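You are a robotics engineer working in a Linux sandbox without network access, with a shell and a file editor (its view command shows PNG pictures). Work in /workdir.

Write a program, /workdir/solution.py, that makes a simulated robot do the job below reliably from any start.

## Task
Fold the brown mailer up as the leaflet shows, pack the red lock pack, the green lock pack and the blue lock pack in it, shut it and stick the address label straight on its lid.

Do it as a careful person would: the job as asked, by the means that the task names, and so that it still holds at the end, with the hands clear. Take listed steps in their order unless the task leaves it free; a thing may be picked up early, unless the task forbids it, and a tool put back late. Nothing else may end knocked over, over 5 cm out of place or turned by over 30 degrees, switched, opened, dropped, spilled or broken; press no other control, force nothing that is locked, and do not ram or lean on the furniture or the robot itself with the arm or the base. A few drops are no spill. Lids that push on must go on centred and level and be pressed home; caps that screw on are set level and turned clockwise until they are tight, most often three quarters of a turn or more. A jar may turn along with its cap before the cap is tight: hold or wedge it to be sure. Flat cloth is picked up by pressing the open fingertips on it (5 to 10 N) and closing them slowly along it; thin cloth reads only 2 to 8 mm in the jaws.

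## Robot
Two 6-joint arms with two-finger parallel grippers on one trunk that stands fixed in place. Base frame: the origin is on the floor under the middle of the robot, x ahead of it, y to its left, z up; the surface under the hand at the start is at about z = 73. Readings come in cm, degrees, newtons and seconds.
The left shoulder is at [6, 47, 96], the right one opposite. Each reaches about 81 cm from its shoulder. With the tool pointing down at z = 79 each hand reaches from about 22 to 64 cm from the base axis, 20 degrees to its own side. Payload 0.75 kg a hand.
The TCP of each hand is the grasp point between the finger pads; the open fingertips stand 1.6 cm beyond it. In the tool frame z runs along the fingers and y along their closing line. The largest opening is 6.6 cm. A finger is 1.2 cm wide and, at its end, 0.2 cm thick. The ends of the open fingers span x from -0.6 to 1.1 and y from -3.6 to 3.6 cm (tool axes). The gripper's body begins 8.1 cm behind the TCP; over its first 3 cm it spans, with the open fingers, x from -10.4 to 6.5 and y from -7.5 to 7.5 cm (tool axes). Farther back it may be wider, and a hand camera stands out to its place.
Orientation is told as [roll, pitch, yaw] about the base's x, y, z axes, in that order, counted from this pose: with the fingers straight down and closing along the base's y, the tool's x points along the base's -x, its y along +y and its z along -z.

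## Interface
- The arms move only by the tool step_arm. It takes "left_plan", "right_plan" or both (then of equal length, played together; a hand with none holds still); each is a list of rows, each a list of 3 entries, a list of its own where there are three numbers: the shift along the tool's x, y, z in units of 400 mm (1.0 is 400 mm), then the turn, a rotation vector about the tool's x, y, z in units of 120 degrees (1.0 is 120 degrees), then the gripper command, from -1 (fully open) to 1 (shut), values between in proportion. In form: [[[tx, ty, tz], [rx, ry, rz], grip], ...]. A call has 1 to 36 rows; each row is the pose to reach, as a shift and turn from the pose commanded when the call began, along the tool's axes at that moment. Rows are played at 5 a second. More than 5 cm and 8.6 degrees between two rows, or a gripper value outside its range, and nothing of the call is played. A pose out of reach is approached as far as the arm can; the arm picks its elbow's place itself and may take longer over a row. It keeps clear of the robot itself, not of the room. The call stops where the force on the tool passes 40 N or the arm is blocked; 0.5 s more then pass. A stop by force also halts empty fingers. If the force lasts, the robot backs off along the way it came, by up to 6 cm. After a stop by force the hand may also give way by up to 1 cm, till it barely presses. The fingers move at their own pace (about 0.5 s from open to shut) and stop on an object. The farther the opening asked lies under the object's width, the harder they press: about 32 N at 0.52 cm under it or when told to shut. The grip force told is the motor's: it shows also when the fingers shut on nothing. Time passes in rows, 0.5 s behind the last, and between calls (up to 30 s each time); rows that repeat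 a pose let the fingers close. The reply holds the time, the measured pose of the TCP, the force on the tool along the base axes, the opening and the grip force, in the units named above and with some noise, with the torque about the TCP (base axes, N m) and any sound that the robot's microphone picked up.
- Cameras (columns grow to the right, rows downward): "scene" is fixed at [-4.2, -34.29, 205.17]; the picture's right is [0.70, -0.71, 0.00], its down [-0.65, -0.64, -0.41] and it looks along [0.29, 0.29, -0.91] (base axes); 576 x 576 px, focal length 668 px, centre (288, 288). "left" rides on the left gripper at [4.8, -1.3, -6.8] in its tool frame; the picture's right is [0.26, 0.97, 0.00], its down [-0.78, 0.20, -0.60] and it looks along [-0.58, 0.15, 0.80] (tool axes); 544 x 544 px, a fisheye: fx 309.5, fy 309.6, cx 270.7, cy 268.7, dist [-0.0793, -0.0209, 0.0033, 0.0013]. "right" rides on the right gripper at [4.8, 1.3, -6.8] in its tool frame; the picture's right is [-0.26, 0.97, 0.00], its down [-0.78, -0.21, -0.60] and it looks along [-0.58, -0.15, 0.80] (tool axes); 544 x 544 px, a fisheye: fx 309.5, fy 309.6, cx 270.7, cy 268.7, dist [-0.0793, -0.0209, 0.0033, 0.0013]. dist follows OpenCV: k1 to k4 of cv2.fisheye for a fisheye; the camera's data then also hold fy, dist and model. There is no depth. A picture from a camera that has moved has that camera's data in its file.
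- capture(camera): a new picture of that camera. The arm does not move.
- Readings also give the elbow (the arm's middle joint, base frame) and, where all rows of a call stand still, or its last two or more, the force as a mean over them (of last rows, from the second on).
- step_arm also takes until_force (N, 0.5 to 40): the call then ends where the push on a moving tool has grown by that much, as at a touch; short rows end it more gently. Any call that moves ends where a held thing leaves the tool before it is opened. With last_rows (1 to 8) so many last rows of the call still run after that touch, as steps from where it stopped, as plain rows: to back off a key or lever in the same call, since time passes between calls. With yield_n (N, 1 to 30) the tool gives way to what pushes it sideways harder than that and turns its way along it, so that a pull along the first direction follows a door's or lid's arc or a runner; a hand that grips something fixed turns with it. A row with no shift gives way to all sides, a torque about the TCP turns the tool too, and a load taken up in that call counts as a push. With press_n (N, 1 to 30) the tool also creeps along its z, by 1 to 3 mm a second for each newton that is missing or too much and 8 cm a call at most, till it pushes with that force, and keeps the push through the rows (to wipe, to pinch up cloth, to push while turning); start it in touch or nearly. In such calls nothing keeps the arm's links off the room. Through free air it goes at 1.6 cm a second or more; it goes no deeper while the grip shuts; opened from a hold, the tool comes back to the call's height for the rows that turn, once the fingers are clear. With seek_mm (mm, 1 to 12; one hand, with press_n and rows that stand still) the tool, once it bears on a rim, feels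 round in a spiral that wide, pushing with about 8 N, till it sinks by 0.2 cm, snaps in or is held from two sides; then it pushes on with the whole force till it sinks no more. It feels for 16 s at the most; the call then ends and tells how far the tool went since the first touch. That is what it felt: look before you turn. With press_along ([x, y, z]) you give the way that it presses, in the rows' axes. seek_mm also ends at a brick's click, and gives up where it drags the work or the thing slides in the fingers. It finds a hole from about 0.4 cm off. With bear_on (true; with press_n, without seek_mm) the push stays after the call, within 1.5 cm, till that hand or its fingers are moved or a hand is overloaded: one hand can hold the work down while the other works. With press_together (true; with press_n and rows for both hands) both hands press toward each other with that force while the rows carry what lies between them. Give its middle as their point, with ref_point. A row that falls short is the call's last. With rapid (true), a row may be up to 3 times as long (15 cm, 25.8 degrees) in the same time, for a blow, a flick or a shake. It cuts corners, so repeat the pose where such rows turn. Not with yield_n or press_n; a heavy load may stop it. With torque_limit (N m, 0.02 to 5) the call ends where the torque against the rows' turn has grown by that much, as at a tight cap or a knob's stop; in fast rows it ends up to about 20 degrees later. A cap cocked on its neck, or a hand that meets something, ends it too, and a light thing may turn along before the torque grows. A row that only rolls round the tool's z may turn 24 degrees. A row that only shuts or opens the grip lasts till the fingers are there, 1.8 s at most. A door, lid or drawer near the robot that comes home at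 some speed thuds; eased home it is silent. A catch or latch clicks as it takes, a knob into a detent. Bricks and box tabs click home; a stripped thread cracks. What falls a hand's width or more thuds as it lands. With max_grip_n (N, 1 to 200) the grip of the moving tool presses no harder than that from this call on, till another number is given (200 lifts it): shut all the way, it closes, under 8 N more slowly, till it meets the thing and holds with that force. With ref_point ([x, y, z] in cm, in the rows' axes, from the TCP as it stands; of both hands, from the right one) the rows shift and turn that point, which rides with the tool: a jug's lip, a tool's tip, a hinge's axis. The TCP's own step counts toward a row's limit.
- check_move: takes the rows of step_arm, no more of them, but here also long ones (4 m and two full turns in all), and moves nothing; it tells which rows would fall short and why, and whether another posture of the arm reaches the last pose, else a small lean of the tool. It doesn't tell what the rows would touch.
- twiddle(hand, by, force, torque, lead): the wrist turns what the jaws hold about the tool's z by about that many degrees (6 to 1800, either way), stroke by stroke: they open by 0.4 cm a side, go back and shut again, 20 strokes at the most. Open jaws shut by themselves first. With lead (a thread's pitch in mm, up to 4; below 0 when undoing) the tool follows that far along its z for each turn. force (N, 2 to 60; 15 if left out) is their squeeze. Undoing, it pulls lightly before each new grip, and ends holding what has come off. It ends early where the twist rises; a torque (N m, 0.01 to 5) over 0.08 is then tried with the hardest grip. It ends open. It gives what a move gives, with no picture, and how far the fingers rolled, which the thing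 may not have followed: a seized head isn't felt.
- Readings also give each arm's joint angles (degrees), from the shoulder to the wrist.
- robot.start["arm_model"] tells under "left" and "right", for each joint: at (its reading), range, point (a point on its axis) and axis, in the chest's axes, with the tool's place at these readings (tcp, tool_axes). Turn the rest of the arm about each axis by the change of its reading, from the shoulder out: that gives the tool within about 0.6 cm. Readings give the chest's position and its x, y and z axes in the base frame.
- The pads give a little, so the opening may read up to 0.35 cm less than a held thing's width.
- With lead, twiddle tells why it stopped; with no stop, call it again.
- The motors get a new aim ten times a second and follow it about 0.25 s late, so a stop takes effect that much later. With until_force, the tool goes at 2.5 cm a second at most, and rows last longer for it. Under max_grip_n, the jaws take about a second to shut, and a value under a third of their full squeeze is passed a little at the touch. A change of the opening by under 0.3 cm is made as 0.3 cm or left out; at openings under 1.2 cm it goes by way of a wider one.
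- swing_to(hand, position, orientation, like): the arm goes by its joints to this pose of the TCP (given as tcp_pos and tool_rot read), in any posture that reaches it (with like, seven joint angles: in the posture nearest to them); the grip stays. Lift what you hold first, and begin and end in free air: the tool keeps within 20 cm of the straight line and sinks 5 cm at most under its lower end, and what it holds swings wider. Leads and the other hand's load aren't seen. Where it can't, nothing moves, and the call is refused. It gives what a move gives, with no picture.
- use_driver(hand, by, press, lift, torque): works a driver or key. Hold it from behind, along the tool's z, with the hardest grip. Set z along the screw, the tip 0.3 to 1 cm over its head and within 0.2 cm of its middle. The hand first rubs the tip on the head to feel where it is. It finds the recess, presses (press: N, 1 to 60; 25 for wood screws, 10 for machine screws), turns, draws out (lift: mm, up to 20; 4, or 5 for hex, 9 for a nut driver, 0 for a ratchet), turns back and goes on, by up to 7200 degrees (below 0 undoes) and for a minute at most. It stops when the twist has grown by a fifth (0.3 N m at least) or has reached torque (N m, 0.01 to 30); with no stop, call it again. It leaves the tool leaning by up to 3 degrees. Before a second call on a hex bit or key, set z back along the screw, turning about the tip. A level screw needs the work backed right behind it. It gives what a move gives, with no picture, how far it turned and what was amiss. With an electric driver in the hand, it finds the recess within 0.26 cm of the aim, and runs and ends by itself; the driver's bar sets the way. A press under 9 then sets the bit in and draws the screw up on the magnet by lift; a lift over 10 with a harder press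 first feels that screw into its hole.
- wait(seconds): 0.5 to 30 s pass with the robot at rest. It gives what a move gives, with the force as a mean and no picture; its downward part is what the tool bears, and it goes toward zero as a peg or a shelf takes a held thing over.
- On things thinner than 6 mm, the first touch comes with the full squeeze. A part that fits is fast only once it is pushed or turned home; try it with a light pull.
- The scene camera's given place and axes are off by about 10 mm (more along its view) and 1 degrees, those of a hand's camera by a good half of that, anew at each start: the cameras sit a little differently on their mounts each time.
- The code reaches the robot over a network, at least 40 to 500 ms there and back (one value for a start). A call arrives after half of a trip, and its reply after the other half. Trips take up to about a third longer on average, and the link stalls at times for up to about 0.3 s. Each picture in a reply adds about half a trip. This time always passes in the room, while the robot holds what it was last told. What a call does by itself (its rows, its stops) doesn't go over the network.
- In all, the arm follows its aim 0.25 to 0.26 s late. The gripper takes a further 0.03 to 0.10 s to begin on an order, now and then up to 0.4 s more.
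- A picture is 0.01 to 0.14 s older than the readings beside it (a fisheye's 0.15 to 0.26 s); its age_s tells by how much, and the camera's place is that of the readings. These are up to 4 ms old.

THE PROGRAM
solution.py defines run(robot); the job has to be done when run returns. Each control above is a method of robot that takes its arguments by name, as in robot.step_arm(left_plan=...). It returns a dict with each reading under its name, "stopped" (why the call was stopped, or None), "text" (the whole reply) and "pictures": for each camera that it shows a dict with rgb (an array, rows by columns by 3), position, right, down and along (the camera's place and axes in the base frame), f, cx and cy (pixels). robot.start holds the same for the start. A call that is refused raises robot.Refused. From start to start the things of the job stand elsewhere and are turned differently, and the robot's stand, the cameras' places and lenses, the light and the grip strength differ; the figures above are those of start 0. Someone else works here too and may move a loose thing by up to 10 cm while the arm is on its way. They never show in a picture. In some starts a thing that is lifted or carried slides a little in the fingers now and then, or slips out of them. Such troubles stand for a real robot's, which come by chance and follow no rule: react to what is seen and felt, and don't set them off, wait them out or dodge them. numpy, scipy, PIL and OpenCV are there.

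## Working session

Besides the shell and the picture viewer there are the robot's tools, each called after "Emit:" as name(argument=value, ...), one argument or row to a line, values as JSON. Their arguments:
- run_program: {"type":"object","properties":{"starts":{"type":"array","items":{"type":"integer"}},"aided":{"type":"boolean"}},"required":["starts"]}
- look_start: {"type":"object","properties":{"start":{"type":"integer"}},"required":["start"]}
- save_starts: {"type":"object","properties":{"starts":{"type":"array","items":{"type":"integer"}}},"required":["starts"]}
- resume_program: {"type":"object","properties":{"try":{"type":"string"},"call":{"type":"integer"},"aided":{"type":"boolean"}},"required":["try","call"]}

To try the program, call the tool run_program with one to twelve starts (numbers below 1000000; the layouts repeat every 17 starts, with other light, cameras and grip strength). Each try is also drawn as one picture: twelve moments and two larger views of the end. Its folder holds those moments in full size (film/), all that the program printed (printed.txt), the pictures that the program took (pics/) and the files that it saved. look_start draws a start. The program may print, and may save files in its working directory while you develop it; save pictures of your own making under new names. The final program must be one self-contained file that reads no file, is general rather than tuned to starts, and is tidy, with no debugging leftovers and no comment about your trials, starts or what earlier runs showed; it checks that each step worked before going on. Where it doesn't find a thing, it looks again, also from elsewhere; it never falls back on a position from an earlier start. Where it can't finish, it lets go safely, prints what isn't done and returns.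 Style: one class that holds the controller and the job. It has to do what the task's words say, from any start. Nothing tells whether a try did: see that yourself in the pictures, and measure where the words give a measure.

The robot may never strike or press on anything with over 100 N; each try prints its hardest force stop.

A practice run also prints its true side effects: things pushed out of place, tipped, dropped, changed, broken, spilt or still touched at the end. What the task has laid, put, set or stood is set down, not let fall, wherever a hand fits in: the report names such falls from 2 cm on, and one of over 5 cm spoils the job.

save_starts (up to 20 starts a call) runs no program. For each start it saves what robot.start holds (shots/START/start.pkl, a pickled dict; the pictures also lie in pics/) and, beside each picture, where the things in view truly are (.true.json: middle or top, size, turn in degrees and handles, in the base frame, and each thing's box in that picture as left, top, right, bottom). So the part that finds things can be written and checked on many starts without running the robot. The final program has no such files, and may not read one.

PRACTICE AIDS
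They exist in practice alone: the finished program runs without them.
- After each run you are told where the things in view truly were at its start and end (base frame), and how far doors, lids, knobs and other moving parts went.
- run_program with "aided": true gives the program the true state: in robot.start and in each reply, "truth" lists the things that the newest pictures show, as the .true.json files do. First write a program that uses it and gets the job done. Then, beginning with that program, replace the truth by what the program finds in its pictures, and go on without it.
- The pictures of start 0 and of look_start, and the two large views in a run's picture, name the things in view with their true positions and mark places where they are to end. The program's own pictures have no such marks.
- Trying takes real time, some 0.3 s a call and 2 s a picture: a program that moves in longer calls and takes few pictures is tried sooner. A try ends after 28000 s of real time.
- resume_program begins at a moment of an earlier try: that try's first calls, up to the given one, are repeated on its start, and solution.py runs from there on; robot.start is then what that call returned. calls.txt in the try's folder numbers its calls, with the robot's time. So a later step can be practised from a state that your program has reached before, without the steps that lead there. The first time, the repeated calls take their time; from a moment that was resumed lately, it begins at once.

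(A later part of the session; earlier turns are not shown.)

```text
truly, at the end (base frame, cm): brown mailer middle [35.5, 8.0, 73.1], turned -91.0 degrees; red lock pack middle [55.5, 17.3, 74.0], turned 90.0 degrees; brown mailer inside top [35.9, 8.0, 73.3], turned -91.0 degrees; green lock pack middle [64.4, 24.0, 74.0], turned 76.0 degrees; blue lock pack middle [55.3, 24.2, 74.0], turned -90.0 degrees; address label middle [43.5, -35.4, 80.5], turned -68.0 degrees; brown mailer left lid wing middle [44.4, 18.4, 84.6], turned to 6.6 degrees (shut 90.0, open 0.0); brown mailer left wall top middle [35.6, 17.0, 79.5], turned to 83.3 degrees (shut 90.0, open 0.0); brown mailer tuck flap middle [48.9, 7.8, 91.6], turned to 0.1 degrees (shut 90.0, open 0.0); brown mailer lid middle [44.4, 7.8, 84.4], turned to -30.9 degrees (shut 90.0, open 0.0); brown mailer left outer wall middle [35.6, 17.3, 76.3], turned to 89.6 degrees (shut 90.0, open 0.0); brown mailer left inner wall middle [35.6, 16.6, 76.4], turned to 96.0 degrees (shut 90.0, open 0.0); brown mailer right lid wing middle [44.3, -2.7, 84.4], turned to -0.1 degrees (shut 90.0, open 0.0); brown mailer right wall top middle [35.3, -5.4, 78.4], turned to 34.7 degrees (shut 90.0, open 0.0); brown mailer right inner wall middle [35.4, -2.5, 79.9], turned to 72.8 degrees (shut 90.0, open 0.0); brown mailer back wall middle [41.4, 7.9, 76.3], turned to 89.6 degrees (shut 90.0, open 0.0)
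truly, parts that move: brown mailer right back ear turns from 90 (shut) to 0 (open) degrees: 0 at the start, -48.2 to 139.4 on the way, 86.5 at the end; brown mailer right outer wall turns from 90 (shut) to 0 (open) degrees: -0 at the start, -0.2 to 90.5 on the way, 51.7 at the end; brown mailer right wall top turns from 90 (shut) to 0 (open) degrees: 0 at the start, -1.3 to 61.2 on the way, 34.7 at the end; brown mailer right lid wing turns from 90 (shut) to 0 (open) degrees: 0 at the start, -0.1 to 0.1 on the way, -0.1 at the end; brown mailer back wall turns from 90 (shut) to 0 (open) degrees: -0 at the start, -0.1 to 116.5 on the way, 89.6 at the end; brown mailer right inner wall turns from 90 (shut) to 0 (open) degrees: 0 at the start, 0 to 125.9 on the way, 72.8 at the end; brown mailer lid turns from 90 (shut) to 0 (open) degrees: -0 at the start, -59.2 to 7 on the way, -30.9 at the end; brown mailer right front ear turns from 90 (shut) to 0 (open) degrees: -0 at the start, -35.8 to 154.2 on the way, 87.2 at the end

start 77: the program ran to its end; ended at 1353 s after 623 calls; force stops 1, the hardest at 40 N; side effects: lock pack blue was dropped, not set down; blue lock pack was let fall 5 cm into its place; picture: runs/100_start77/film.png
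truly, at the start (base frame, cm): brown mailer middle [30.3, 0.8, 73.2], turned -68.0 degrees; red lock pack middle [32.4, 25.9, 74.0], turned 6.0 degrees; brown mailer inside top [30.6, 1.0, 73.3], turned -68.0 degrees; green lock pack middle [50.2, 15.8, 74.3], turned -3.0 degrees; blue lock pack middle [57.0, 16.5, 74.2], turned 172.0 degrees; address label middle [33.4, -36.6, 80.5], turned -97.0 degrees; brown mailer right outer wall middle [35.0, -10.7, 73.2], turned to -0.0 degrees (shut 90.0, open 0.0); brown mailer right wall top middle [36.3, -13.9, 73.2], turned to -0.0 degrees (shut 90.0, open 0.0); brown mailer right inner wall middle [37.6, -17.1, 73.2], turned to -0.0 degrees (shut 90.0, open 0.0); brown mailer right front ear middle [26.4, -13.3, 73.2], turned to -0.0 degrees (shut 90.0, open 0.0); brown mailer left back ear middle [34.1, 15.0, 73.2], turned to 0.0 degrees (shut 90.0, open 0.0); brown mailer left outer wall middle [25.5, 12.4, 73.2], turned to 0.0 degrees (shut 90.0, open 0.0); brown mailer left wall top middle [24.2, 15.6, 73.2], turned to -0.0 degrees (shut 90.0, open 0.0); brown mailer right back ear middle [42.9, -6.5, 73.2], turned to -0.0 degrees (shut 90.0, open 0.0); brown mailer left inner wall middle [22.9, 18.8, 73.2], turned to -0.0 degrees (shut 90.0, open 0.0); brown mailer left lid wing middle [42.9, 17.4, 73.1], turned to 0.0 degrees (shut 90.0, open 0.0)
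truly, at the end (base frame, cm): brown mailer middle [32.4, 3.4, 73.1], turned -90.0 degrees; red lock pack middle [33.2, 0.5, 74.3], turned 91.0 degrees; brown mailer inside top [32.8, 3.4, 73.3], turned -90.0 degrees; green lock pack middle [33.2, 6.2, 74.3], turned -93.0 degrees; blue lock pack middle [33.3, 3.3, 76.3], turned 91.0 degrees; address label middle [33.4, -36.6, 80.5], turned -97.0 degrees; brown mailer left lid wing middle [35.5, 11.9, 85.1], turned to 81.4 degrees (shut 90.0, open 0.0); brown mailer right lid wing middle [35.5, -4.3, 85.1], turned to 103.0 degrees (shut 90.0, open 0.0); brown mailer tuck flap middle [34.8, 3.4, 92.0], turned to 62.8 degrees (shut 90.0, open 0.0); brown mailer left wall top middle [32.4, 12.4, 79.5], turned to 84.4 degrees (shut 90.0, open 0.0); brown mailer right wall top middle [32.4, -5.7, 79.5], turned to 80.7 degrees (shut 90.0, open 0.0); brown mailer lid middle [37.8, 3.4, 85.2], turned to 2.9 degrees (shut 90.0, open 0.0); brown mailer left outer wall middle [32.4, 12.7, 76.3], turned to 89.6 degrees (shut 90.0, open 0.0); brown mailer left inner wall middle [32.4, 12.0, 76.4], turned to 94.9 degrees (shut 90.0, open 0.0); brown mailer right outer wall middle [32.4, -6.0, 76.3], turned to 89.6 degrees (shut 90.0, open 0.0); brown mailer right inner wall middle [32.4, -5.3, 76.5], turned to 98.6 degrees (shut 90.0, open 0.0)
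truly, parts that move: brown mailer right outer wall turns from 90 (shut) to 0 (open) degrees: -0 at the start, -0.5 to 90.4 on the way, 89.6 at the end; brown mailer right wall top turns from 90 (shut) to 0 (open) degrees: -0 at the start, -0.6 to 97.8 on the way, 80.7 at the end; brown mailer right inner wall turns from 90 (shut) to 0 (open) degrees: -0 at the start, -0 to 109.9 on the way, 98.6 at the end; brown mailer right front ear turns from 90 (shut) to 0 (open) degrees: -0 at the start, -33.4 to 153 on the way, 89.5 at the end; brown mailer left back ear turns from 90 (shut) to 0 (open) degrees: 0 at the start, -78.8 to 143.6 on the way, 89.5 at the end; brown mailer left outer wall turns from 90 (shut) to 0 (open) degrees: 0 at the start, -0.2 to 90.4 on the way, 89.6 at the end; brown mailer left wall top turns from 90 (shut) to 0 (open) degrees: -0 at the start, -0.9 to 96.9 on the way, 84.4 at the end; brown mailer right back ear turns from 90 (shut) to 0 (open) degrees: -0 at the start, -45.2 to 132.2 on the way, 89.5 at the end

start 78: the program ran to its end; ended at 1173 s after 528 calls; force stops 0; side effects: none; picture: runs/100_start78/film.png
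truly, at the start (base frame, cm): brown mailer middle [30.3, -12.0, 73.1], turned -80.0 degrees; red lock pack middle [28.2, 17.7, 74.0], turned -17.0 degrees; brown mailer inside top [30.7, -11.9, 73.3], turned -80.0 degrees; green lock pack middle [41.7, 15.7, 74.0], turned 69.0 degrees; blue lock pack middle [63.7, 17.7, 74.0], turned 58.0 degrees; address label middle [40.3, -37.2, 80.5], turned -121.0 degrees; label feeder middle [43.6, -39.1, 76.7], turned -121.0 degrees; brown mailer right back ear middle [41.1, -21.8, 73.1], turned to 0.0 degrees (shut 90.0, open 0.0); brown mailer right inner wall middle [33.7, -31.1, 73.1], turned to 0.0 degrees (shut 90.0, open 0.0); brown mailer right lid wing middle [49.9, -19.2, 73.1], turned to 0.0 degrees (shut 90.0, open 0.0); brown mailer right wall top middle [33.1, -27.7, 73.1], turned to 0.0 degrees (shut 90.0, open 0.0); brown mailer left inner wall middle [26.8, 7.1, 73.1], turned to 0.0 degrees (shut 90.0, open 0.0); brown mailer right outer wall middle [32.5, -24.3, 73.1], turned to -0.0 degrees (shut 90.0, open 0.0); brown mailer left wall top middle [27.4, 3.7, 73.1], turned to 0.0 degrees (shut 90.0, open 0.0); brown mailer left back ear middle [37.0, 1.0, 73.1], turned to 0.0 degrees (shut 90.0, open 0.0); brown mailer left outer wall middle [28.1, 0.3, 73.1], turned to -0.0 degrees (shut 90.0, open 0.0)
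truly, at the end (base frame, cm): brown mailer middle [36.4, 7.9, 73.1], turned -90.0 degrees; red lock pack middle [56.1, 12.3, 74.0], turned 91.0 degrees; brown mailer inside top [36.8, 7.9, 73.3], turned -90.0 degrees; green lock pack middle [56.0, 12.5, 76.0], turned -90.0 degrees; blue lock pack middle [63.7, 17.7, 74.0], turned 58.0 degrees; address label middle [40.3, -37.2, 80.5], turned -121.0 degrees; brown mailer left lid wing middle [45.0, 18.3, 84.7], turned to 11.0 degrees (shut 90.0, open 0.0); brown mailer tuck flap middle [49.6, 7.8, 91.7], turned to 0.1 degrees (shut 90.0, open 0.0); brown mailer lid middle [45.2, 7.9, 84.4], turned to -30.3 degrees (shut 90.0, open 0.0); brown mailer left wall top middle [36.4, 16.9, 79.5], turned to 80.4 degrees (shut 90.0, open 0.0); brown mailer left inner wall middle [36.4, 16.6, 76.5], turned to 98.8 degrees (shut 90.0, open 0.0); brown mailer left outer wall middle [36.4, 17.3, 76.3], turned to 89.6 degrees (shut 90.0, open 0.0); brown mailer back wall middle [42.3, 7.9, 76.3], turned to 89.5 degrees (shut 90.0, open 0.0); brown mailer right lid wing middle [45.2, -2.7, 84.4], turned to 0.0 degrees (shut 90.0, open 0.0); brown mailer front wall middle [30.5, 8.0, 76.3], turned to 90.3 degrees (shut 90.0, open 0.0); brown mailer right wall top middle [36.3, -5.4, 78.4], turned to 34.7 degrees (shut 90.0, open 0.0)
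truly, parts that move: brown mailer right back ear turns from 90 (shut) to 0 (open) degrees: 0 at the start, -47.7 to 139.9 on the way, 86.5 at the end; brown mailer right inner wall turns from 90 (shut) to 0 (open) degrees: 0 at the start, 0 to 130.4 on the way, 71.4 at the end; brown mailer right lid wing turns from 90 (shut) to 0 (open) degrees: 0 at the start, 0 to 0.1 on the way, 0 at the end; brown mailer right wall top turns from 90 (shut) to 0 (open) degrees: 0 at the start, -1.9 to 61.5 on the way, 34.7 at the end; brown mailer left inner wall turns from 90 (shut) to 0 (open) degrees: 0 at the start, 0 to 110.4 on the way, 98.8 at the end; brown mailer right outer wall turns from 90 (shut) to 0 (open) degrees: -0 at the start, -0.2 to 90.5 on the way, 51.6 at the end; brown mailer left wall top turns from 90 (shut) to 0 (open) degrees: 0 at the start, -3.3 to 92.7 on the way, 80.4 at the end; brown mailer left back ear turns from 90 (shut) to 0 (open) degrees: 0 at the start, -78.8 to 146.8 on the way, 89.5 at the end

start 84: the program ran to its end; ended at 1199 s after 589 calls; force stops 0; side effects: none; picture: runs/100_start84/film.png
truly, at the start (base frame, cm): brown mailer middle [30.2, -8.4, 73.1], turned -96.0 degrees; red lock pack middle [26.3, 25.1, 74.0], turned 130.0 degrees; brown mailer inside top [30.6, -8.4, 73.3], turned -96.0 degrees; green lock pack middle [51.6, 20.4, 74.0], turned 109.0 degrees; blue lock pack middle [37.6, 21.4, 74.0], turned 167.0 degrees; address label middle [44.9, -34.2, 80.5], turned -113.0 degrees; brown mailer back wall middle [39.2, -9.4, 73.1], turned to -0.0 degrees (shut 90.0, open 0.0); brown mailer lid middle [48.1, -10.3, 73.1], turned to -0.0 degrees (shut 90.0, open 0.0); brown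 mailer right back ear middle [37.8, -20.9, 73.1], turned to 0.0 degrees (shut 90.0, open 0.0); brown mailer right lid wing middle [47.0, -20.8, 73.1], turned to 0.0 degrees (shut 90.0, open 0.0); brown mailer left back ear middle [40.4, 2.2, 73.1], turned to 0.0 degrees (shut 90.0, open 0.0); brown mailer right outer wall middle [28.8, -20.8, 73.1], turned to -0.0 degrees (shut 90.0, open 0.0); brown mailer left lid wing middle [49.3, 0.1, 73.1], turned to 0.0 degrees (shut 90.0, open 0.0); brown mailer left inner wall middle [32.4, 10.9, 73.1], turned to 0.0 degrees (shut 90.0, open 0.0); brown mailer tuck flap middle [56.5, -11.3, 73.1], turned to -0.0 degrees (shut 90.0, open 0.0); brown mailer right wall top middle [28.5, -24.2, 73.1], turned to 0.0 degrees (shut 90.0, open 0.0)
truly, at the end (base frame, cm): address label middle [39.9, -2.1, 79.4], turned -90.0 degrees; brown mailer right wall top middle [39.9, -8.7, 79.5], turned to 81.1 degrees (shut 90.0, open 0.0); brown mailer left wall top middle [40.0, 9.4, 79.5], turned to 83.4 degrees (shut 90.0, open 0.0); brown mailer right outer wall middle [39.9, -9.0, 76.3], turned to 89.6 degrees (shut 90.0, open 0.0); brown mailer right inner wall middle [39.9, -8.3, 76.5], turned to 98.1 degrees (shut 90.0, open 0.0); brown mailer right lid wing middle [40.0, -7.3, 76.9], turned to 103.1 degrees (shut 90.0, open 0.0); brown mailer left outer wall middle [40.0, 9.7, 76.3], turned to 89.6 degrees (shut 90.0, open 0.0); brown mailer left lid wing middle [40.1, 8.4, 76.9], turned to 95.0 degrees (shut 90.0, open 0.0); brown mailer left inner wall middle [40.0, 9.0, 76.4], turned to 95.9 degrees (shut 90.0, open 0.0); brown mailer lid middle [40.0, 0.4, 79.2], turned to 91.5 degrees (shut 90.0, open 0.0); brown mailer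 back wall middle [45.8, 0.4, 76.3], turned to 90.8 degrees (shut 90.0, open 0.0); brown mailer front wall middle [34.0, 0.4, 76.3], turned to 89.5 degrees (shut 90.0, open 0.0); label feeder middle [48.3, -35.6, 76.7], turned -113.0 degrees; mailer leaflet middle [69.6, -5.0, 86.9], turned -88.0 degrees; yellow buckle middle [41.9, -50.6, 74.0], turned -7.0 degrees; red twin lock middle [47.7, -50.6, 74.7], turned -52.0 degrees
truly, parts that move: brown mailer back wall turns from 90 (shut) to 0 (open) degrees: -0 at the start, -0.1 to 126.6 on the way, 90.8 at the end; brown mailer lid turns from 90 (shut) to 0 (open) degrees: -0 at the start, -67.6 to 91.5 on the way, 91.5 at the end; brown mailer right back ear turns from 90 (shut) to 0 (open) degrees: 0 at the start, -54.9 to 139 on the way, 89.5 at the end; brown mailer right lid wing turns from 90 (shut) to 0 (open) degrees: 0 at the start, -0.3 to 172 on the way, 103.1 at the end; brown mailer left back ear turns from 90 (shut) to 0 (open) degrees: 0 at the start, -78.8 to 146.8 on the way, 89.5 at the end; brown mailer right outer wall turns from 90 (shut) to 0 (open) degrees: -0 at the start, -0.4 to 90.4 on the way, 89.6 at the end; brown mailer left lid wing turns from 90 (shut) to 0 (open) degrees: 0 at the start, 0 to 172 on the way, 95 at the end; brown mailer left inner wall turns from 90 (shut) to 0 (open) degrees: 0 at the start, -0.1 to 108.3 on the way, 95.9 at the end
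```

```bash
cd /workdir && cp -r src tmp/src_100 && wc -l src/*.py && cat src/60_shut.py
```

```text
   140 src/00_head.py
   245 src/10_motion.py
   341 src/20_vision.py
   148 src/25_things.py
   114 src/30_hands.py
   222 src/40_packs.py
   288 src/50_fold.py
   155 src/60_shut.py
   131 src/70_label.py
   243 src/80_job.py
  2027 total

    # ------------------------------------------------------------------ shutting

    def lid_touch(self, hand, lid, y, ahead, width, finger, press=0):
        """The waypoint with the jaws astride the lid, a fingertip being this far ahead of the card's middle."""
        place = self.box @ frame(turn([0, -lid, 0]), [5.9, 0, 6.3 + CARD / 2])
        return self.tip(hand, [-ahead, y, 6.5], [60, 0, 90], width, finger, place, -press * UP)

    def take_lid(self):
        """Pinch the lid beside its left wing, set it upright and press the box on the table by it."""
        def at(lid, y, width, press=0):
            return self.lid_touch('left', lid, y, 0.4 * width / 6, width, 0, press)

        for _ in range(3):
            lid = self.fold['lid'] + self.fold['back'] - 90
            self.go(left=[at(lid, y, 6) for y in (19, 15.5)])
            self.move(left=at(lid, 6.5, 6), pace=2.0)
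            self.move(left=[at(lid, 6.5, width) for width in (3, 1.5, 0.7, 0)], touching=True, rest=3)
            self.peek('right',tag='pinched')
            if self.now['left_width'] > 0.1:
                self.move(left=[at(share * lid, 6.5, 0, press) for share, press in ((1, 3), (0.5, 6), (0, 10))],
                          pace=0.4, touching=True, rest=1)
                self.fold.update(back=90, lid=0)
                self.peek('right',tag='upright'); self.where('left')
                return
            self.move(left=[at(lid, y, 6) for y in (6.5, 6.5, 19)], touching=True)
            self.park()
            self.look({'lid': 30})
        raise Failed('the lid could not be taken hold of')

    def crease_tuck(self):
        """Push the tuck flap forward with the flank of the right hand's shut fingers, then down."""
        def at(x, z, push=0):
            return self.tip('right', [x, -1, z], [15, -38, 0], force=[-push, 0, 0])

        for ahead in (0, 1.0, 1.6):
            arc = [at(x - ahead, z, push) for x, z, push in ((1.5, 20.5, 3), (1.0, 19.3, 3), (0.8, 18, 3), (1.0, 16.6, 2), (1.6, 15.8, 0))]
            self.move(right=[self.tip('right', [12, 16, 28], [15, -38, 0]), at(13, 28), at(13, 20.6)])
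            self.move(right=[at(6, 20.6, 3)] + arc, pace=1.0, touching=True, rest=5)
            self.peek('left'); self.where('right')
            folded = apart(self.tool('right'), self.aimed('right'))[0] < 1.4
            self.move(right=[at(0.9, 18), at(1.0, 21), at(1.2, 25), self.tip('right', [3, 17, 24], [40, 0, 45])], touching=True)
            self.park('right')
            if folded:
                self.fold['tuck'] = 60
                return
        raise Failed('the tuck flap could not be folded')

    def wing_touch(self, hand, angle, reach=4.3):
        """The waypoint with the near fingertip on the outside of a wing and the far one behind the lid."""
        ahead = reach * sin(angle)
        width = np.interp(angle, [110, 135], [OPEN, ahead + 0.5])
        return self.lid_touch(hand, 0, 8.2 + reach * cos(angle), ahead, width, 1)

    def fold_wing(self, hand):
        """Push a wing round, pinch it on the lid and press the box on the table by it."""
        name = f'{hand} wing'
        for _ in range(3):
            start = self.fold[name] - 35
            self.move(**{hand: [self.wing_touch(hand, start, reach) for reach in (9, 4.6)]})
            arc = [self.wing_touch(hand, angle, np.interp(angle, [60, 100], [4.6, 4.3])) for angle in np.linspace(start + 15, 110, 11)]
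            self.move(**{hand: arc[:5]}, pace=0.8, touching=True)
            self.peek(hand)
            self.move(**{hand: arc[5:]}, pace=0.8, touching=True)
            self.peek(hand)
            self.move(**{hand: [self.wing_touch(hand, angle) for angle in (122, 135, 150, 165)]}, pace=0.6, touching=True, rest=2)
            if apart(self.tool(hand), self.aimed(hand))[0] < 1.2:
                self.move(**{hand: self.lid_touch(hand, 0, 4.2, 0, 0, 0)}, pace=0.4, touching=True, rest=3)
                self.peek(hand); self.where(hand)
                if 0.5 < self.now[hand + '_width'] < 1.3:
                    self.move(**{hand: self.lid_touch(hand, 0, 4.2, 0, 0, 0, 10)}, touching=True)
                    self.fold[name] = 100
                    return
            self.move(**{hand: [self.lid_touch(hand, 0, y, 0, OPEN, 0) for y in (7, 19)]}, pace=1.0, touching=True)
            self.park(hand)
            self.look({name: 100, 'lid': 4})
        raise Failed(f'the {name} could not be folded')

    def leave_wing(self, hand):
        way = ((165, 4.3), (135, 4.3), (110, 4.3), (80, 4.5), (50, 7), (25, 12))
        return [self.lid_touch(hand, 0, 4.2, 0, 0, 0)] + [self.wing_touch(hand, angle, reach) for angle, reach in way]

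    def lid_push(self, lid, gap=0.1, press=0.0):
        """The right hand's waypoint with its shut fingertips on the outside of the lid."""
        point = self.spot('lid', [21.4, 0, -gap], lid=lid)
        return self.tip('right', point, [18, np.interp(lid, [30, 70], [10, 0]), 0], force=-press * UP)

    def hinge_hold(self, lid, off=0.0, press=0.0):
        """The left hand's waypoint with one fingertip behind the back wall and the other on the lid."""
        low, high = np.array([6.35, 0, 5.0]), self.spot('lid', [17.3, 0, -0.2], lid=lid)
        line = low - high
        place = self.box @ frame(turn([0, np.degrees(np.arctan2(-line[2], line[0])), 0]), (low + high) / 2)
        return self.tip('left', [0, 0.9 * off, off], [42, 0, 90], min(OPEN, np.linalg.norm(line) - 0.2), place=place,
                        force=-press * UP)

    def tuck_push(self, lid, tuck, over, push=2.5, back=0.0):
        """The right hand's waypoint with its fingers' flank on the tuck flap, their tips this far over its edge."""
        x, _, z = self.spot('tuck', [29.35 - max(0, over), 0, 0], lid=lid, tuck=tuck)
        ahead = np.interp(lid + tuck, [100, 155, 190], [6, 2, -20])
        return self.tip('right', [x - back - 0.55 + 0.2 * min(0, over), 0, z + min(0, over) + 0.55 * sin(ahead)],
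                        [14, ahead, 0], force=[push, 0, 0])

    def lower_lid(self):
        """Press the lid down, by its tuck flap while it stands upright, else by its own face; it springs back halfway."""
        def on_tuck(lid, gap, tuck):
            point = self.spot('tuck', [26.5, 0, -gap], lid=lid, tuck=tuck)
            return self.tip('right', point, [20, np.interp(lid, [0, 60], [6, -4]), 0])

        start, tuck = self.fold['lid'], self.fold['tuck']
        if start < 18:
            above = on_tuck(start, 2.5, tuck)
            self.move(right=[(frame(None, [0, -15, 3]) @ above[0], *above[1:]), above])
            self.move(right=[on_tuck(angle, 0.2, bent) for angle, bent in np.linspace([start, tuck + 26], [62, tuck + 16], 8)],
                      pace=1.2, touching=True, rest=1)
            self.peek('scene'); self.where('right')
            self.move(right=[self.shifted('right', shift) for shift in ([0.5, 0, 4], [2, 0, 13])], pace=1.5, touching=True)
            self.fold['lid'] = 22
        else:
            behind = self.lid_push(start, 2)
            self.move(right=[(frame(None, shift) @ behind[0], *behind[1:]) for shift in ([1, -12, 8], [1, 0, 7], [0, 0, 0])])
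            self.move(right=[self.lid_push(angle) for angle in np.linspace(start + 5, 87, 7)], pace=1.2, touching=True, rest=10)
            self.peek('scene'); self.where('right')
            self.move(right=[self.lid_push(angle) for angle in (70, 50, 25)], touching=True)
            self.fold['lid'] = 50

    def tuck_in(self):
        """Bend the tuck flap in by its edge, slide up on its face and take it down behind the front wall.

        Gives whether the lid was felt to go home.
        """
        tuck, lid = self.fold['tuck'], self.fold['lid']
        pose, width, force = self.tuck_push(lid, tuck, -1.5, 0, 2.0)
        self.go(left=[self.hinge_hold(lid, off) for off in (5, 1.5)], right=[(frame(None, z * UP) @ pose, width, force) for z in (9, 0)])
        self.move(left=self.hinge_hold(lid), pace=1.0, rest=1)
        self.where('left',1); self.where('left',-1)
        self.move(right=[self.tuck_push(lid, angle, -1.5, np.interp(angle, [tuck, 90], [1, 2.5])) for angle in np.linspace(tuck, 104, 7)],
                  pace=0.6, touching=True)
        self.where('right'); self.peek('scene')
        self.move(left=self.hinge_hold(lid, 0, 3), right=self.tuck_push(lid, 107, 1.5), pace=0.5, touching=True)
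        self.where('right'); self.peek('scene')
        for angle in (lid + 3, 60, 68):
            self.move(left=self.hinge_hold(angle, 0, 3), right=self.tuck_push(angle, 125, 1.7), pace=0.4, touching=True)
            self.where('right', tag=str(angle)); self.where('left',1); self.peek('scene')
        self.move(left=self.hinge_hold(73, 0, 5), right=self.shifted('right', [-2.5, 0, 1]), pace=0.5, touching=True)
        self.peek('scene')
        self.move(right=[self.shifted('right', 6 * UP), self.lid_push(68, 1.5)], touching=True)
        self.move(left=self.hinge_hold(73, 5), right=self.lid_push(80), touching=True)
        self.move(right=[self.lid_push(90, press=press) for press in (3, 12)], pace=0.6, touching=True, rest=8)
        self.where('right'); self.peek('scene')
        if self.tip_at('right')[2] > 7.0:
            self.move(right=self.lid_push(90, press=22), touching=True, rest=8)
        home = 5.7 < self.tip_at('right')[2] < 7.0
        self.unhold('right', (0, 0, 9))
        self.fold.update(lid=91, tuck=89)
        return home
```

```bash
cd /workdir && cat src/80_job.py && cat sum.sh mk.sh exp/all.py
```

```text
    # ------------------------------------------------------------------ the job, step by step

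    def survey(self):
        self.calibrate()
        self.find_packs()
        self.find_label()
        self.leftmost = max(pack[1, 3] for pack in self.packs.values())
        self.line = min(1.0, self.leftmost - 19.5)

    def clear_table(self):
        """Put the packs where the blank and the hands won't meet them, and lay the blank square."""
        goal = on_table(27.7, self.line, 0)
        parts = ([(-6, 23), (6, 23)], [(-12.2, 14.5), (21, 14)], [(21, 8.2), (28, 7.8), (29.4, 5.8)])
        swept = [np.concatenate([carry(between(self.box, goal, share), [[x, s * y, 0] for x, y in part for s in (1, -1)])
                                 for share in (0, 0.5, 1)]) for part in parts]
        for zones, later in ((swept, self.work_zones()), (self.work_zones(), [])):
            self.make_room(zones, later)
            self.park()
            self.look()
            self.bring(27.7)

    def raise_lid(self):
        """Crease the back wall, so that the lid stands off the table."""
        for _ in range(4):
            self.bring(27.7)
            self.open_flap('left', 'left wing', 12.5, 0, (19.9, 13.6), 5.4, 44, pitch=-22)
            self.clamp('right')
            self.swing_back_wall(95)
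            self.peek('left')
            self.leave_lid(95, 52)
            self.unhold('right')
            self.park()
            self.look({'back': 60, 'left wing': 8, 'lid': 4})
            if self.fold['back'] > 27:
                return
        raise Failed('the lid could not be raised')

    def fold_front(self):
        for _ in range(4):
            self.bring(37.5)
            self.open_flap('right', 'front', 11, -90, (3.2, 12.2), 6.3, 40, squeeze=8, pitch=12, gap=0.4)
            self.hold('left', (3.5, 3.6), (26, 5, -78), 15)
            self.sweep_front_wall()
            self.unhold('left', (0, 4, 10))
            self.park()
            self.look({'front': 90, 'back': 5, 'left front ear': 35, 'right front ear': 35})
            if self.fold['front'] > 78:
                return
        raise Failed('the front wall does not stay up')

    def fold_back(self):
        for peak, least in ((166, 87), (169, 86), (172, 84), (172, 80)):
            self.bring(31, 1.0)
            self.clamp('right')
            self.set_back_wall(peak)
            self.unhold('right')
            self.park()
            self.look({'back': 70, 'lid': 30, 'left back ear': 35, 'right back ear': 35, 'left wing': 8, 'front': 5})
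            if self.fold['back'] > least:
                return
        raise Failed('the back wall does not stay up')

    def open_side(self, hand):
        self.open_flap(hand, f'{hand} inner', 11.5, 0, (-0.8, 22.55), 6.25, 44, pitch=-6, spin=180, gap=0.45)

    def open_sides(self):
        self.bring(37.5, 1.5)
        for hand in SIDE:
            self.open_side(hand)

    def fold_left_ears(self):
        for peak in (150, 158, 164, 164):
            walls = [wall for wall in ('back', 'front') if self.fold[f'left {wall} ear'] < 68]
            if not walls:
                return
            self.clamp('right', (-1.2, 14.0), 4.8)
            for wall in walls:
                self.sweep_ear('left', wall, peak)
            self.unhold('right', (0, 0, 12))
            self.park()
            self.look({'left front ear': 140, 'left back ear': 140, 'front': 5, 'back': 5, 'lid': 5, 'left inner': 4})
        raise Failed('the left ears do not stay in')

    def fold_left_side(self):
        for _ in range(4):
            self.fold_left_ears()
            if self.fold['left inner'] < 10:
                self.open_side('left')
            self.go(right=[self.straddle(height, 6.2) for height in (12, 1.5)])
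            self.move(right=[self.straddle(CARD, *step) for step in ((6.2, 0), (6.2, 14), (3.5, 14))],
                      pace=0.5, touching=True, rest=3)
            self.look({'lid': 5, 'left inner': 4})
            if self.roll_side('left'):
                self.latch('left')
            self.move(right=self.straddle(CARD, 6.2), touching=True)
            self.unhold('right', (0, 0, 12))
            self.park()
            if self.side_holds('left'):
                return
        raise Failed('the left side could not be rolled in')

    def side_holds(self, side):
        """See whether a side that was rolled in has stayed so, has sprung back or was missed."""
        def state(*angles):
            return {**self.fold, **{f'{side} {part}': angle for part, angle in
                                    zip(('outer', 'top', 'inner', 'front ear', 'back ear'), (*angles, 87, 87))}}

        views = self.free_views()
        states = [{**state(90, 81, 98), 'front': 90, 'back': 89}, state(50, 35, 65), self.fold]
        fits = [self.track(views, self.box, fold, {'lid': 5})[3]['good'].mean() for fold in states]
        say('   side',side,'clicks',self.clicks,np.round(fits,2))
        fits[0] += 0.06 if self.clicks else -0.12
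        best = int(np.argmax(fits))
        self.fold = states[best]
        loose = {'lid': 5, 'right inner': 5, 'right front ear': 5, 'right back ear': 5} if side == 'left' else {'lid': 5}
        if best:
            loose.update({f'{side} outer': 45, f'{side} top': 35, f'{side} inner': 30, 'back': 5})
        if best == 2:
            loose.update({f'{side} front ear': 30, f'{side} back ear': 30})
        self.look(loose, views)
        return best == 0

    def fold_right_ears(self):
        self.grasp_box()
        self.shift_box(self.right_side_place())
        self.look({'lid': 5, 'right inner': 5, 'right front ear': 25, 'right back ear': 25})
        for _ in range(3):
            walls = [wall for wall in ('front', 'back') if self.fold[f'right {wall} ear'] < 60]
            if not walls:
                return
            for wall in walls:
                self.sweep_ear('right', wall, 152)
            self.park('right')
            self.look({'right front ear': 140, 'right back ear': 140, 'lid': 5, 'right inner': 4})
        raise Failed('the right ears do not stay in')

    def fold_right_side(self):
        for _ in range(4):
            if self.fold['right inner'] < 10:
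                self.open_side('right')
            if self.roll_side('right'):
                self.latch('right')
            self.park('right')
            if self.side_holds('right'):
                self.put_box(on_table(32, self.line, 0))
                return
        raise Failed('the right side could not be rolled in')

    def pack(self):
        for colour, point in zip(COLOURS, ([0.7, -2.5, CARD], [0.7, 3.15, CARD], [0.7, 0.3, CARD + PACK[2]])):
            self.pack_in(colour, point)
        self.park()
        self.look({'lid': 5})

    def square_box(self):
        """Bring the open box back in front of the robot if it has strayed."""
        if not self.near(on_table(32, self.line, 0), 2.0, 8):
            self.grasp_box()
            self.put_box(on_table(32, self.line, 0))

    def crease_lid(self):
        """Fold the tuck flap and both wings forward, one hand holding the lid for the other."""
        self.square_box()
        self.take_lid()
        self.crease_tuck()
        self.fold_wing('right')
        self.move(left=[self.lid_touch('left', 0, y, 0, width, 0) for y, width in ((6.5, 0), (6.5, 5), (6.5, 5), (17, 5))], touching=True)
        self.fold_wing('left')
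        hands = SIDE
        for _ in range(3):
            self.move(**{hand: self.leave_wing(hand) for hand in hands}, pace=1.2, touching=True)
            self.fold['lid'] = -10
            self.park()
            self.look({'lid': 30, 'tuck': 45, 'left wing': 40, 'right wing': 40})
            hands = [hand for hand in SIDE if self.fold[f'{hand} wing'] < 72] or ['left'] * int(self.fold['tuck'] < 42)
            if not hands:
                return
            for hand in hands:
                self.fold_wing(hand)
            if hands == ['left'] and self.fold['tuck'] < 42:
                self.crease_tuck()
        raise Failed('the flaps of the lid do not stay folded')

    def shut(self):
        for _ in range(8):
            if self.fold['lid'] < 38:
                self.lower_lid()
                self.park()
                self.look({'lid': 45, 'tuck': 25})
                continue
            home = self.tuck_in()
            self.park()
            self.look({'lid': 55})
            if home and self.fold['lid'] > 72:
                self.fold['lid'] = 91
                return
            self.fold['tuck'] = 55
            self.look({'lid': 8, 'tuck': 40})
        raise Failed('the lid does not stay shut')

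    def stick_label(self):
        self.slide_shut_box(on_table(39.5, self.line, 0))
        self.park()
        self.look()
        for _ in range(3):
            self.peel_label()
            grip = self.held_label()
            if grip is not None:
                self.lay_label(grip)
                self.press_label()
                return
            self.find_label()
        raise Failed('the label could not be peeled off')

    def steps(self):
        """The steps, under what they achieve."""
        return {'folding the mailer': [self.survey, self.clear_table, self.raise_lid, self.fold_front, self.fold_back,
                                       self.open_sides, self.fold_left_ears, self.fold_left_side, self.fold_right_ears,
                                       self.fold_right_side],
                'packing it': [self.pack], 'shutting it': [self.crease_lid, self.shut], 'labelling it': [self.stick_label]}

    def withdraw(self):
        """Set down a pack that is still held, let go and take the hands clear."""
        if self.holds_pack() and self.now['left_grasp_force'] > 10:
            self.move(left=self.shifted('left', (TABLE + 2.2 - self.tool('left')[2, 3]) * UP), touching=True, until_force=15)
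        self.restart(SIDE)
        self.move(**{hand: [self.shifted(hand, z * UP, OPEN) for z in (0, 0, 0, 8)] for hand in SIDE}, touching=True, max_grip_n=200)
        self.park()

    def run(self):
        """Do the steps in their order; where one cannot be done, let go and tell what is left."""
        undone = self.steps()
        try:
            for name, steps in self.steps().items():
                for step in steps:
                    step()
                del undone[name]
        except (Failed, self.robot.Refused) as error:
            print(f'Stopped, as {error}. Not done: {", ".join(undone)}.')
            self.withdraw()
        else:
            print('The mailer is folded, packed, shut and labelled.')
#!/bin/bash
# sum.sh N : short account of all tries of run N
for d in /workdir/runs/$(printf %03d $1)_*; do echo "#### $(basename $d)"; grep -E '^==|^   !|Error|^end|side |held|stuck|  in |poor' $d/out.txt | sed 's/(the readings.*//; s/; the commanded.*//; s/the force on the tool passed its limit//; s/approached as far as the arm can: //; s/np.float64//g; s/array//g' | cut -c1-150 | awk '/^==/{printf "%s@%s ",$2,substr($3,2); last=$4" "$5; nl=1; next}{if(nl)print last; nl=0; print}'; done
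#!/bin/bash
# mk.sh exp.py : build a practice solution from src/ and an experiment script
cd /workdir; cat src/[0-8]*.py > lib/job.py
if [ -n "$1" ]; then { cat lib/job.py; echo; echo "import sys; sys.path.insert(0,'/workdir/lib')"; echo "from dev import launch, say, short"; cat exp/common.py "$1"; echo "UNTIL=$(( $(date +%s) + ${2:-50}*60 ))"; echo "def run(robot): launch(MailerJob,globals(),robot,script)"; } > solution.py; python3 -m py_compile solution.py; fi
def script(j):
    steps=[f for v in j.steps().values() for f in v]; names=[f.__name__ for f in steps]
    try:
        for f in steps[names.index(j.stage)+1 if j.stage in names else 0:]:
            f(); j.mark(f.__name__)
            if f.__name__==STOP: break
    except Failed as e:
        say('FailedError',e); j.peek('scene','left','right'); j.withdraw()
    j.peek('scene','left','right')
STOP=None
```

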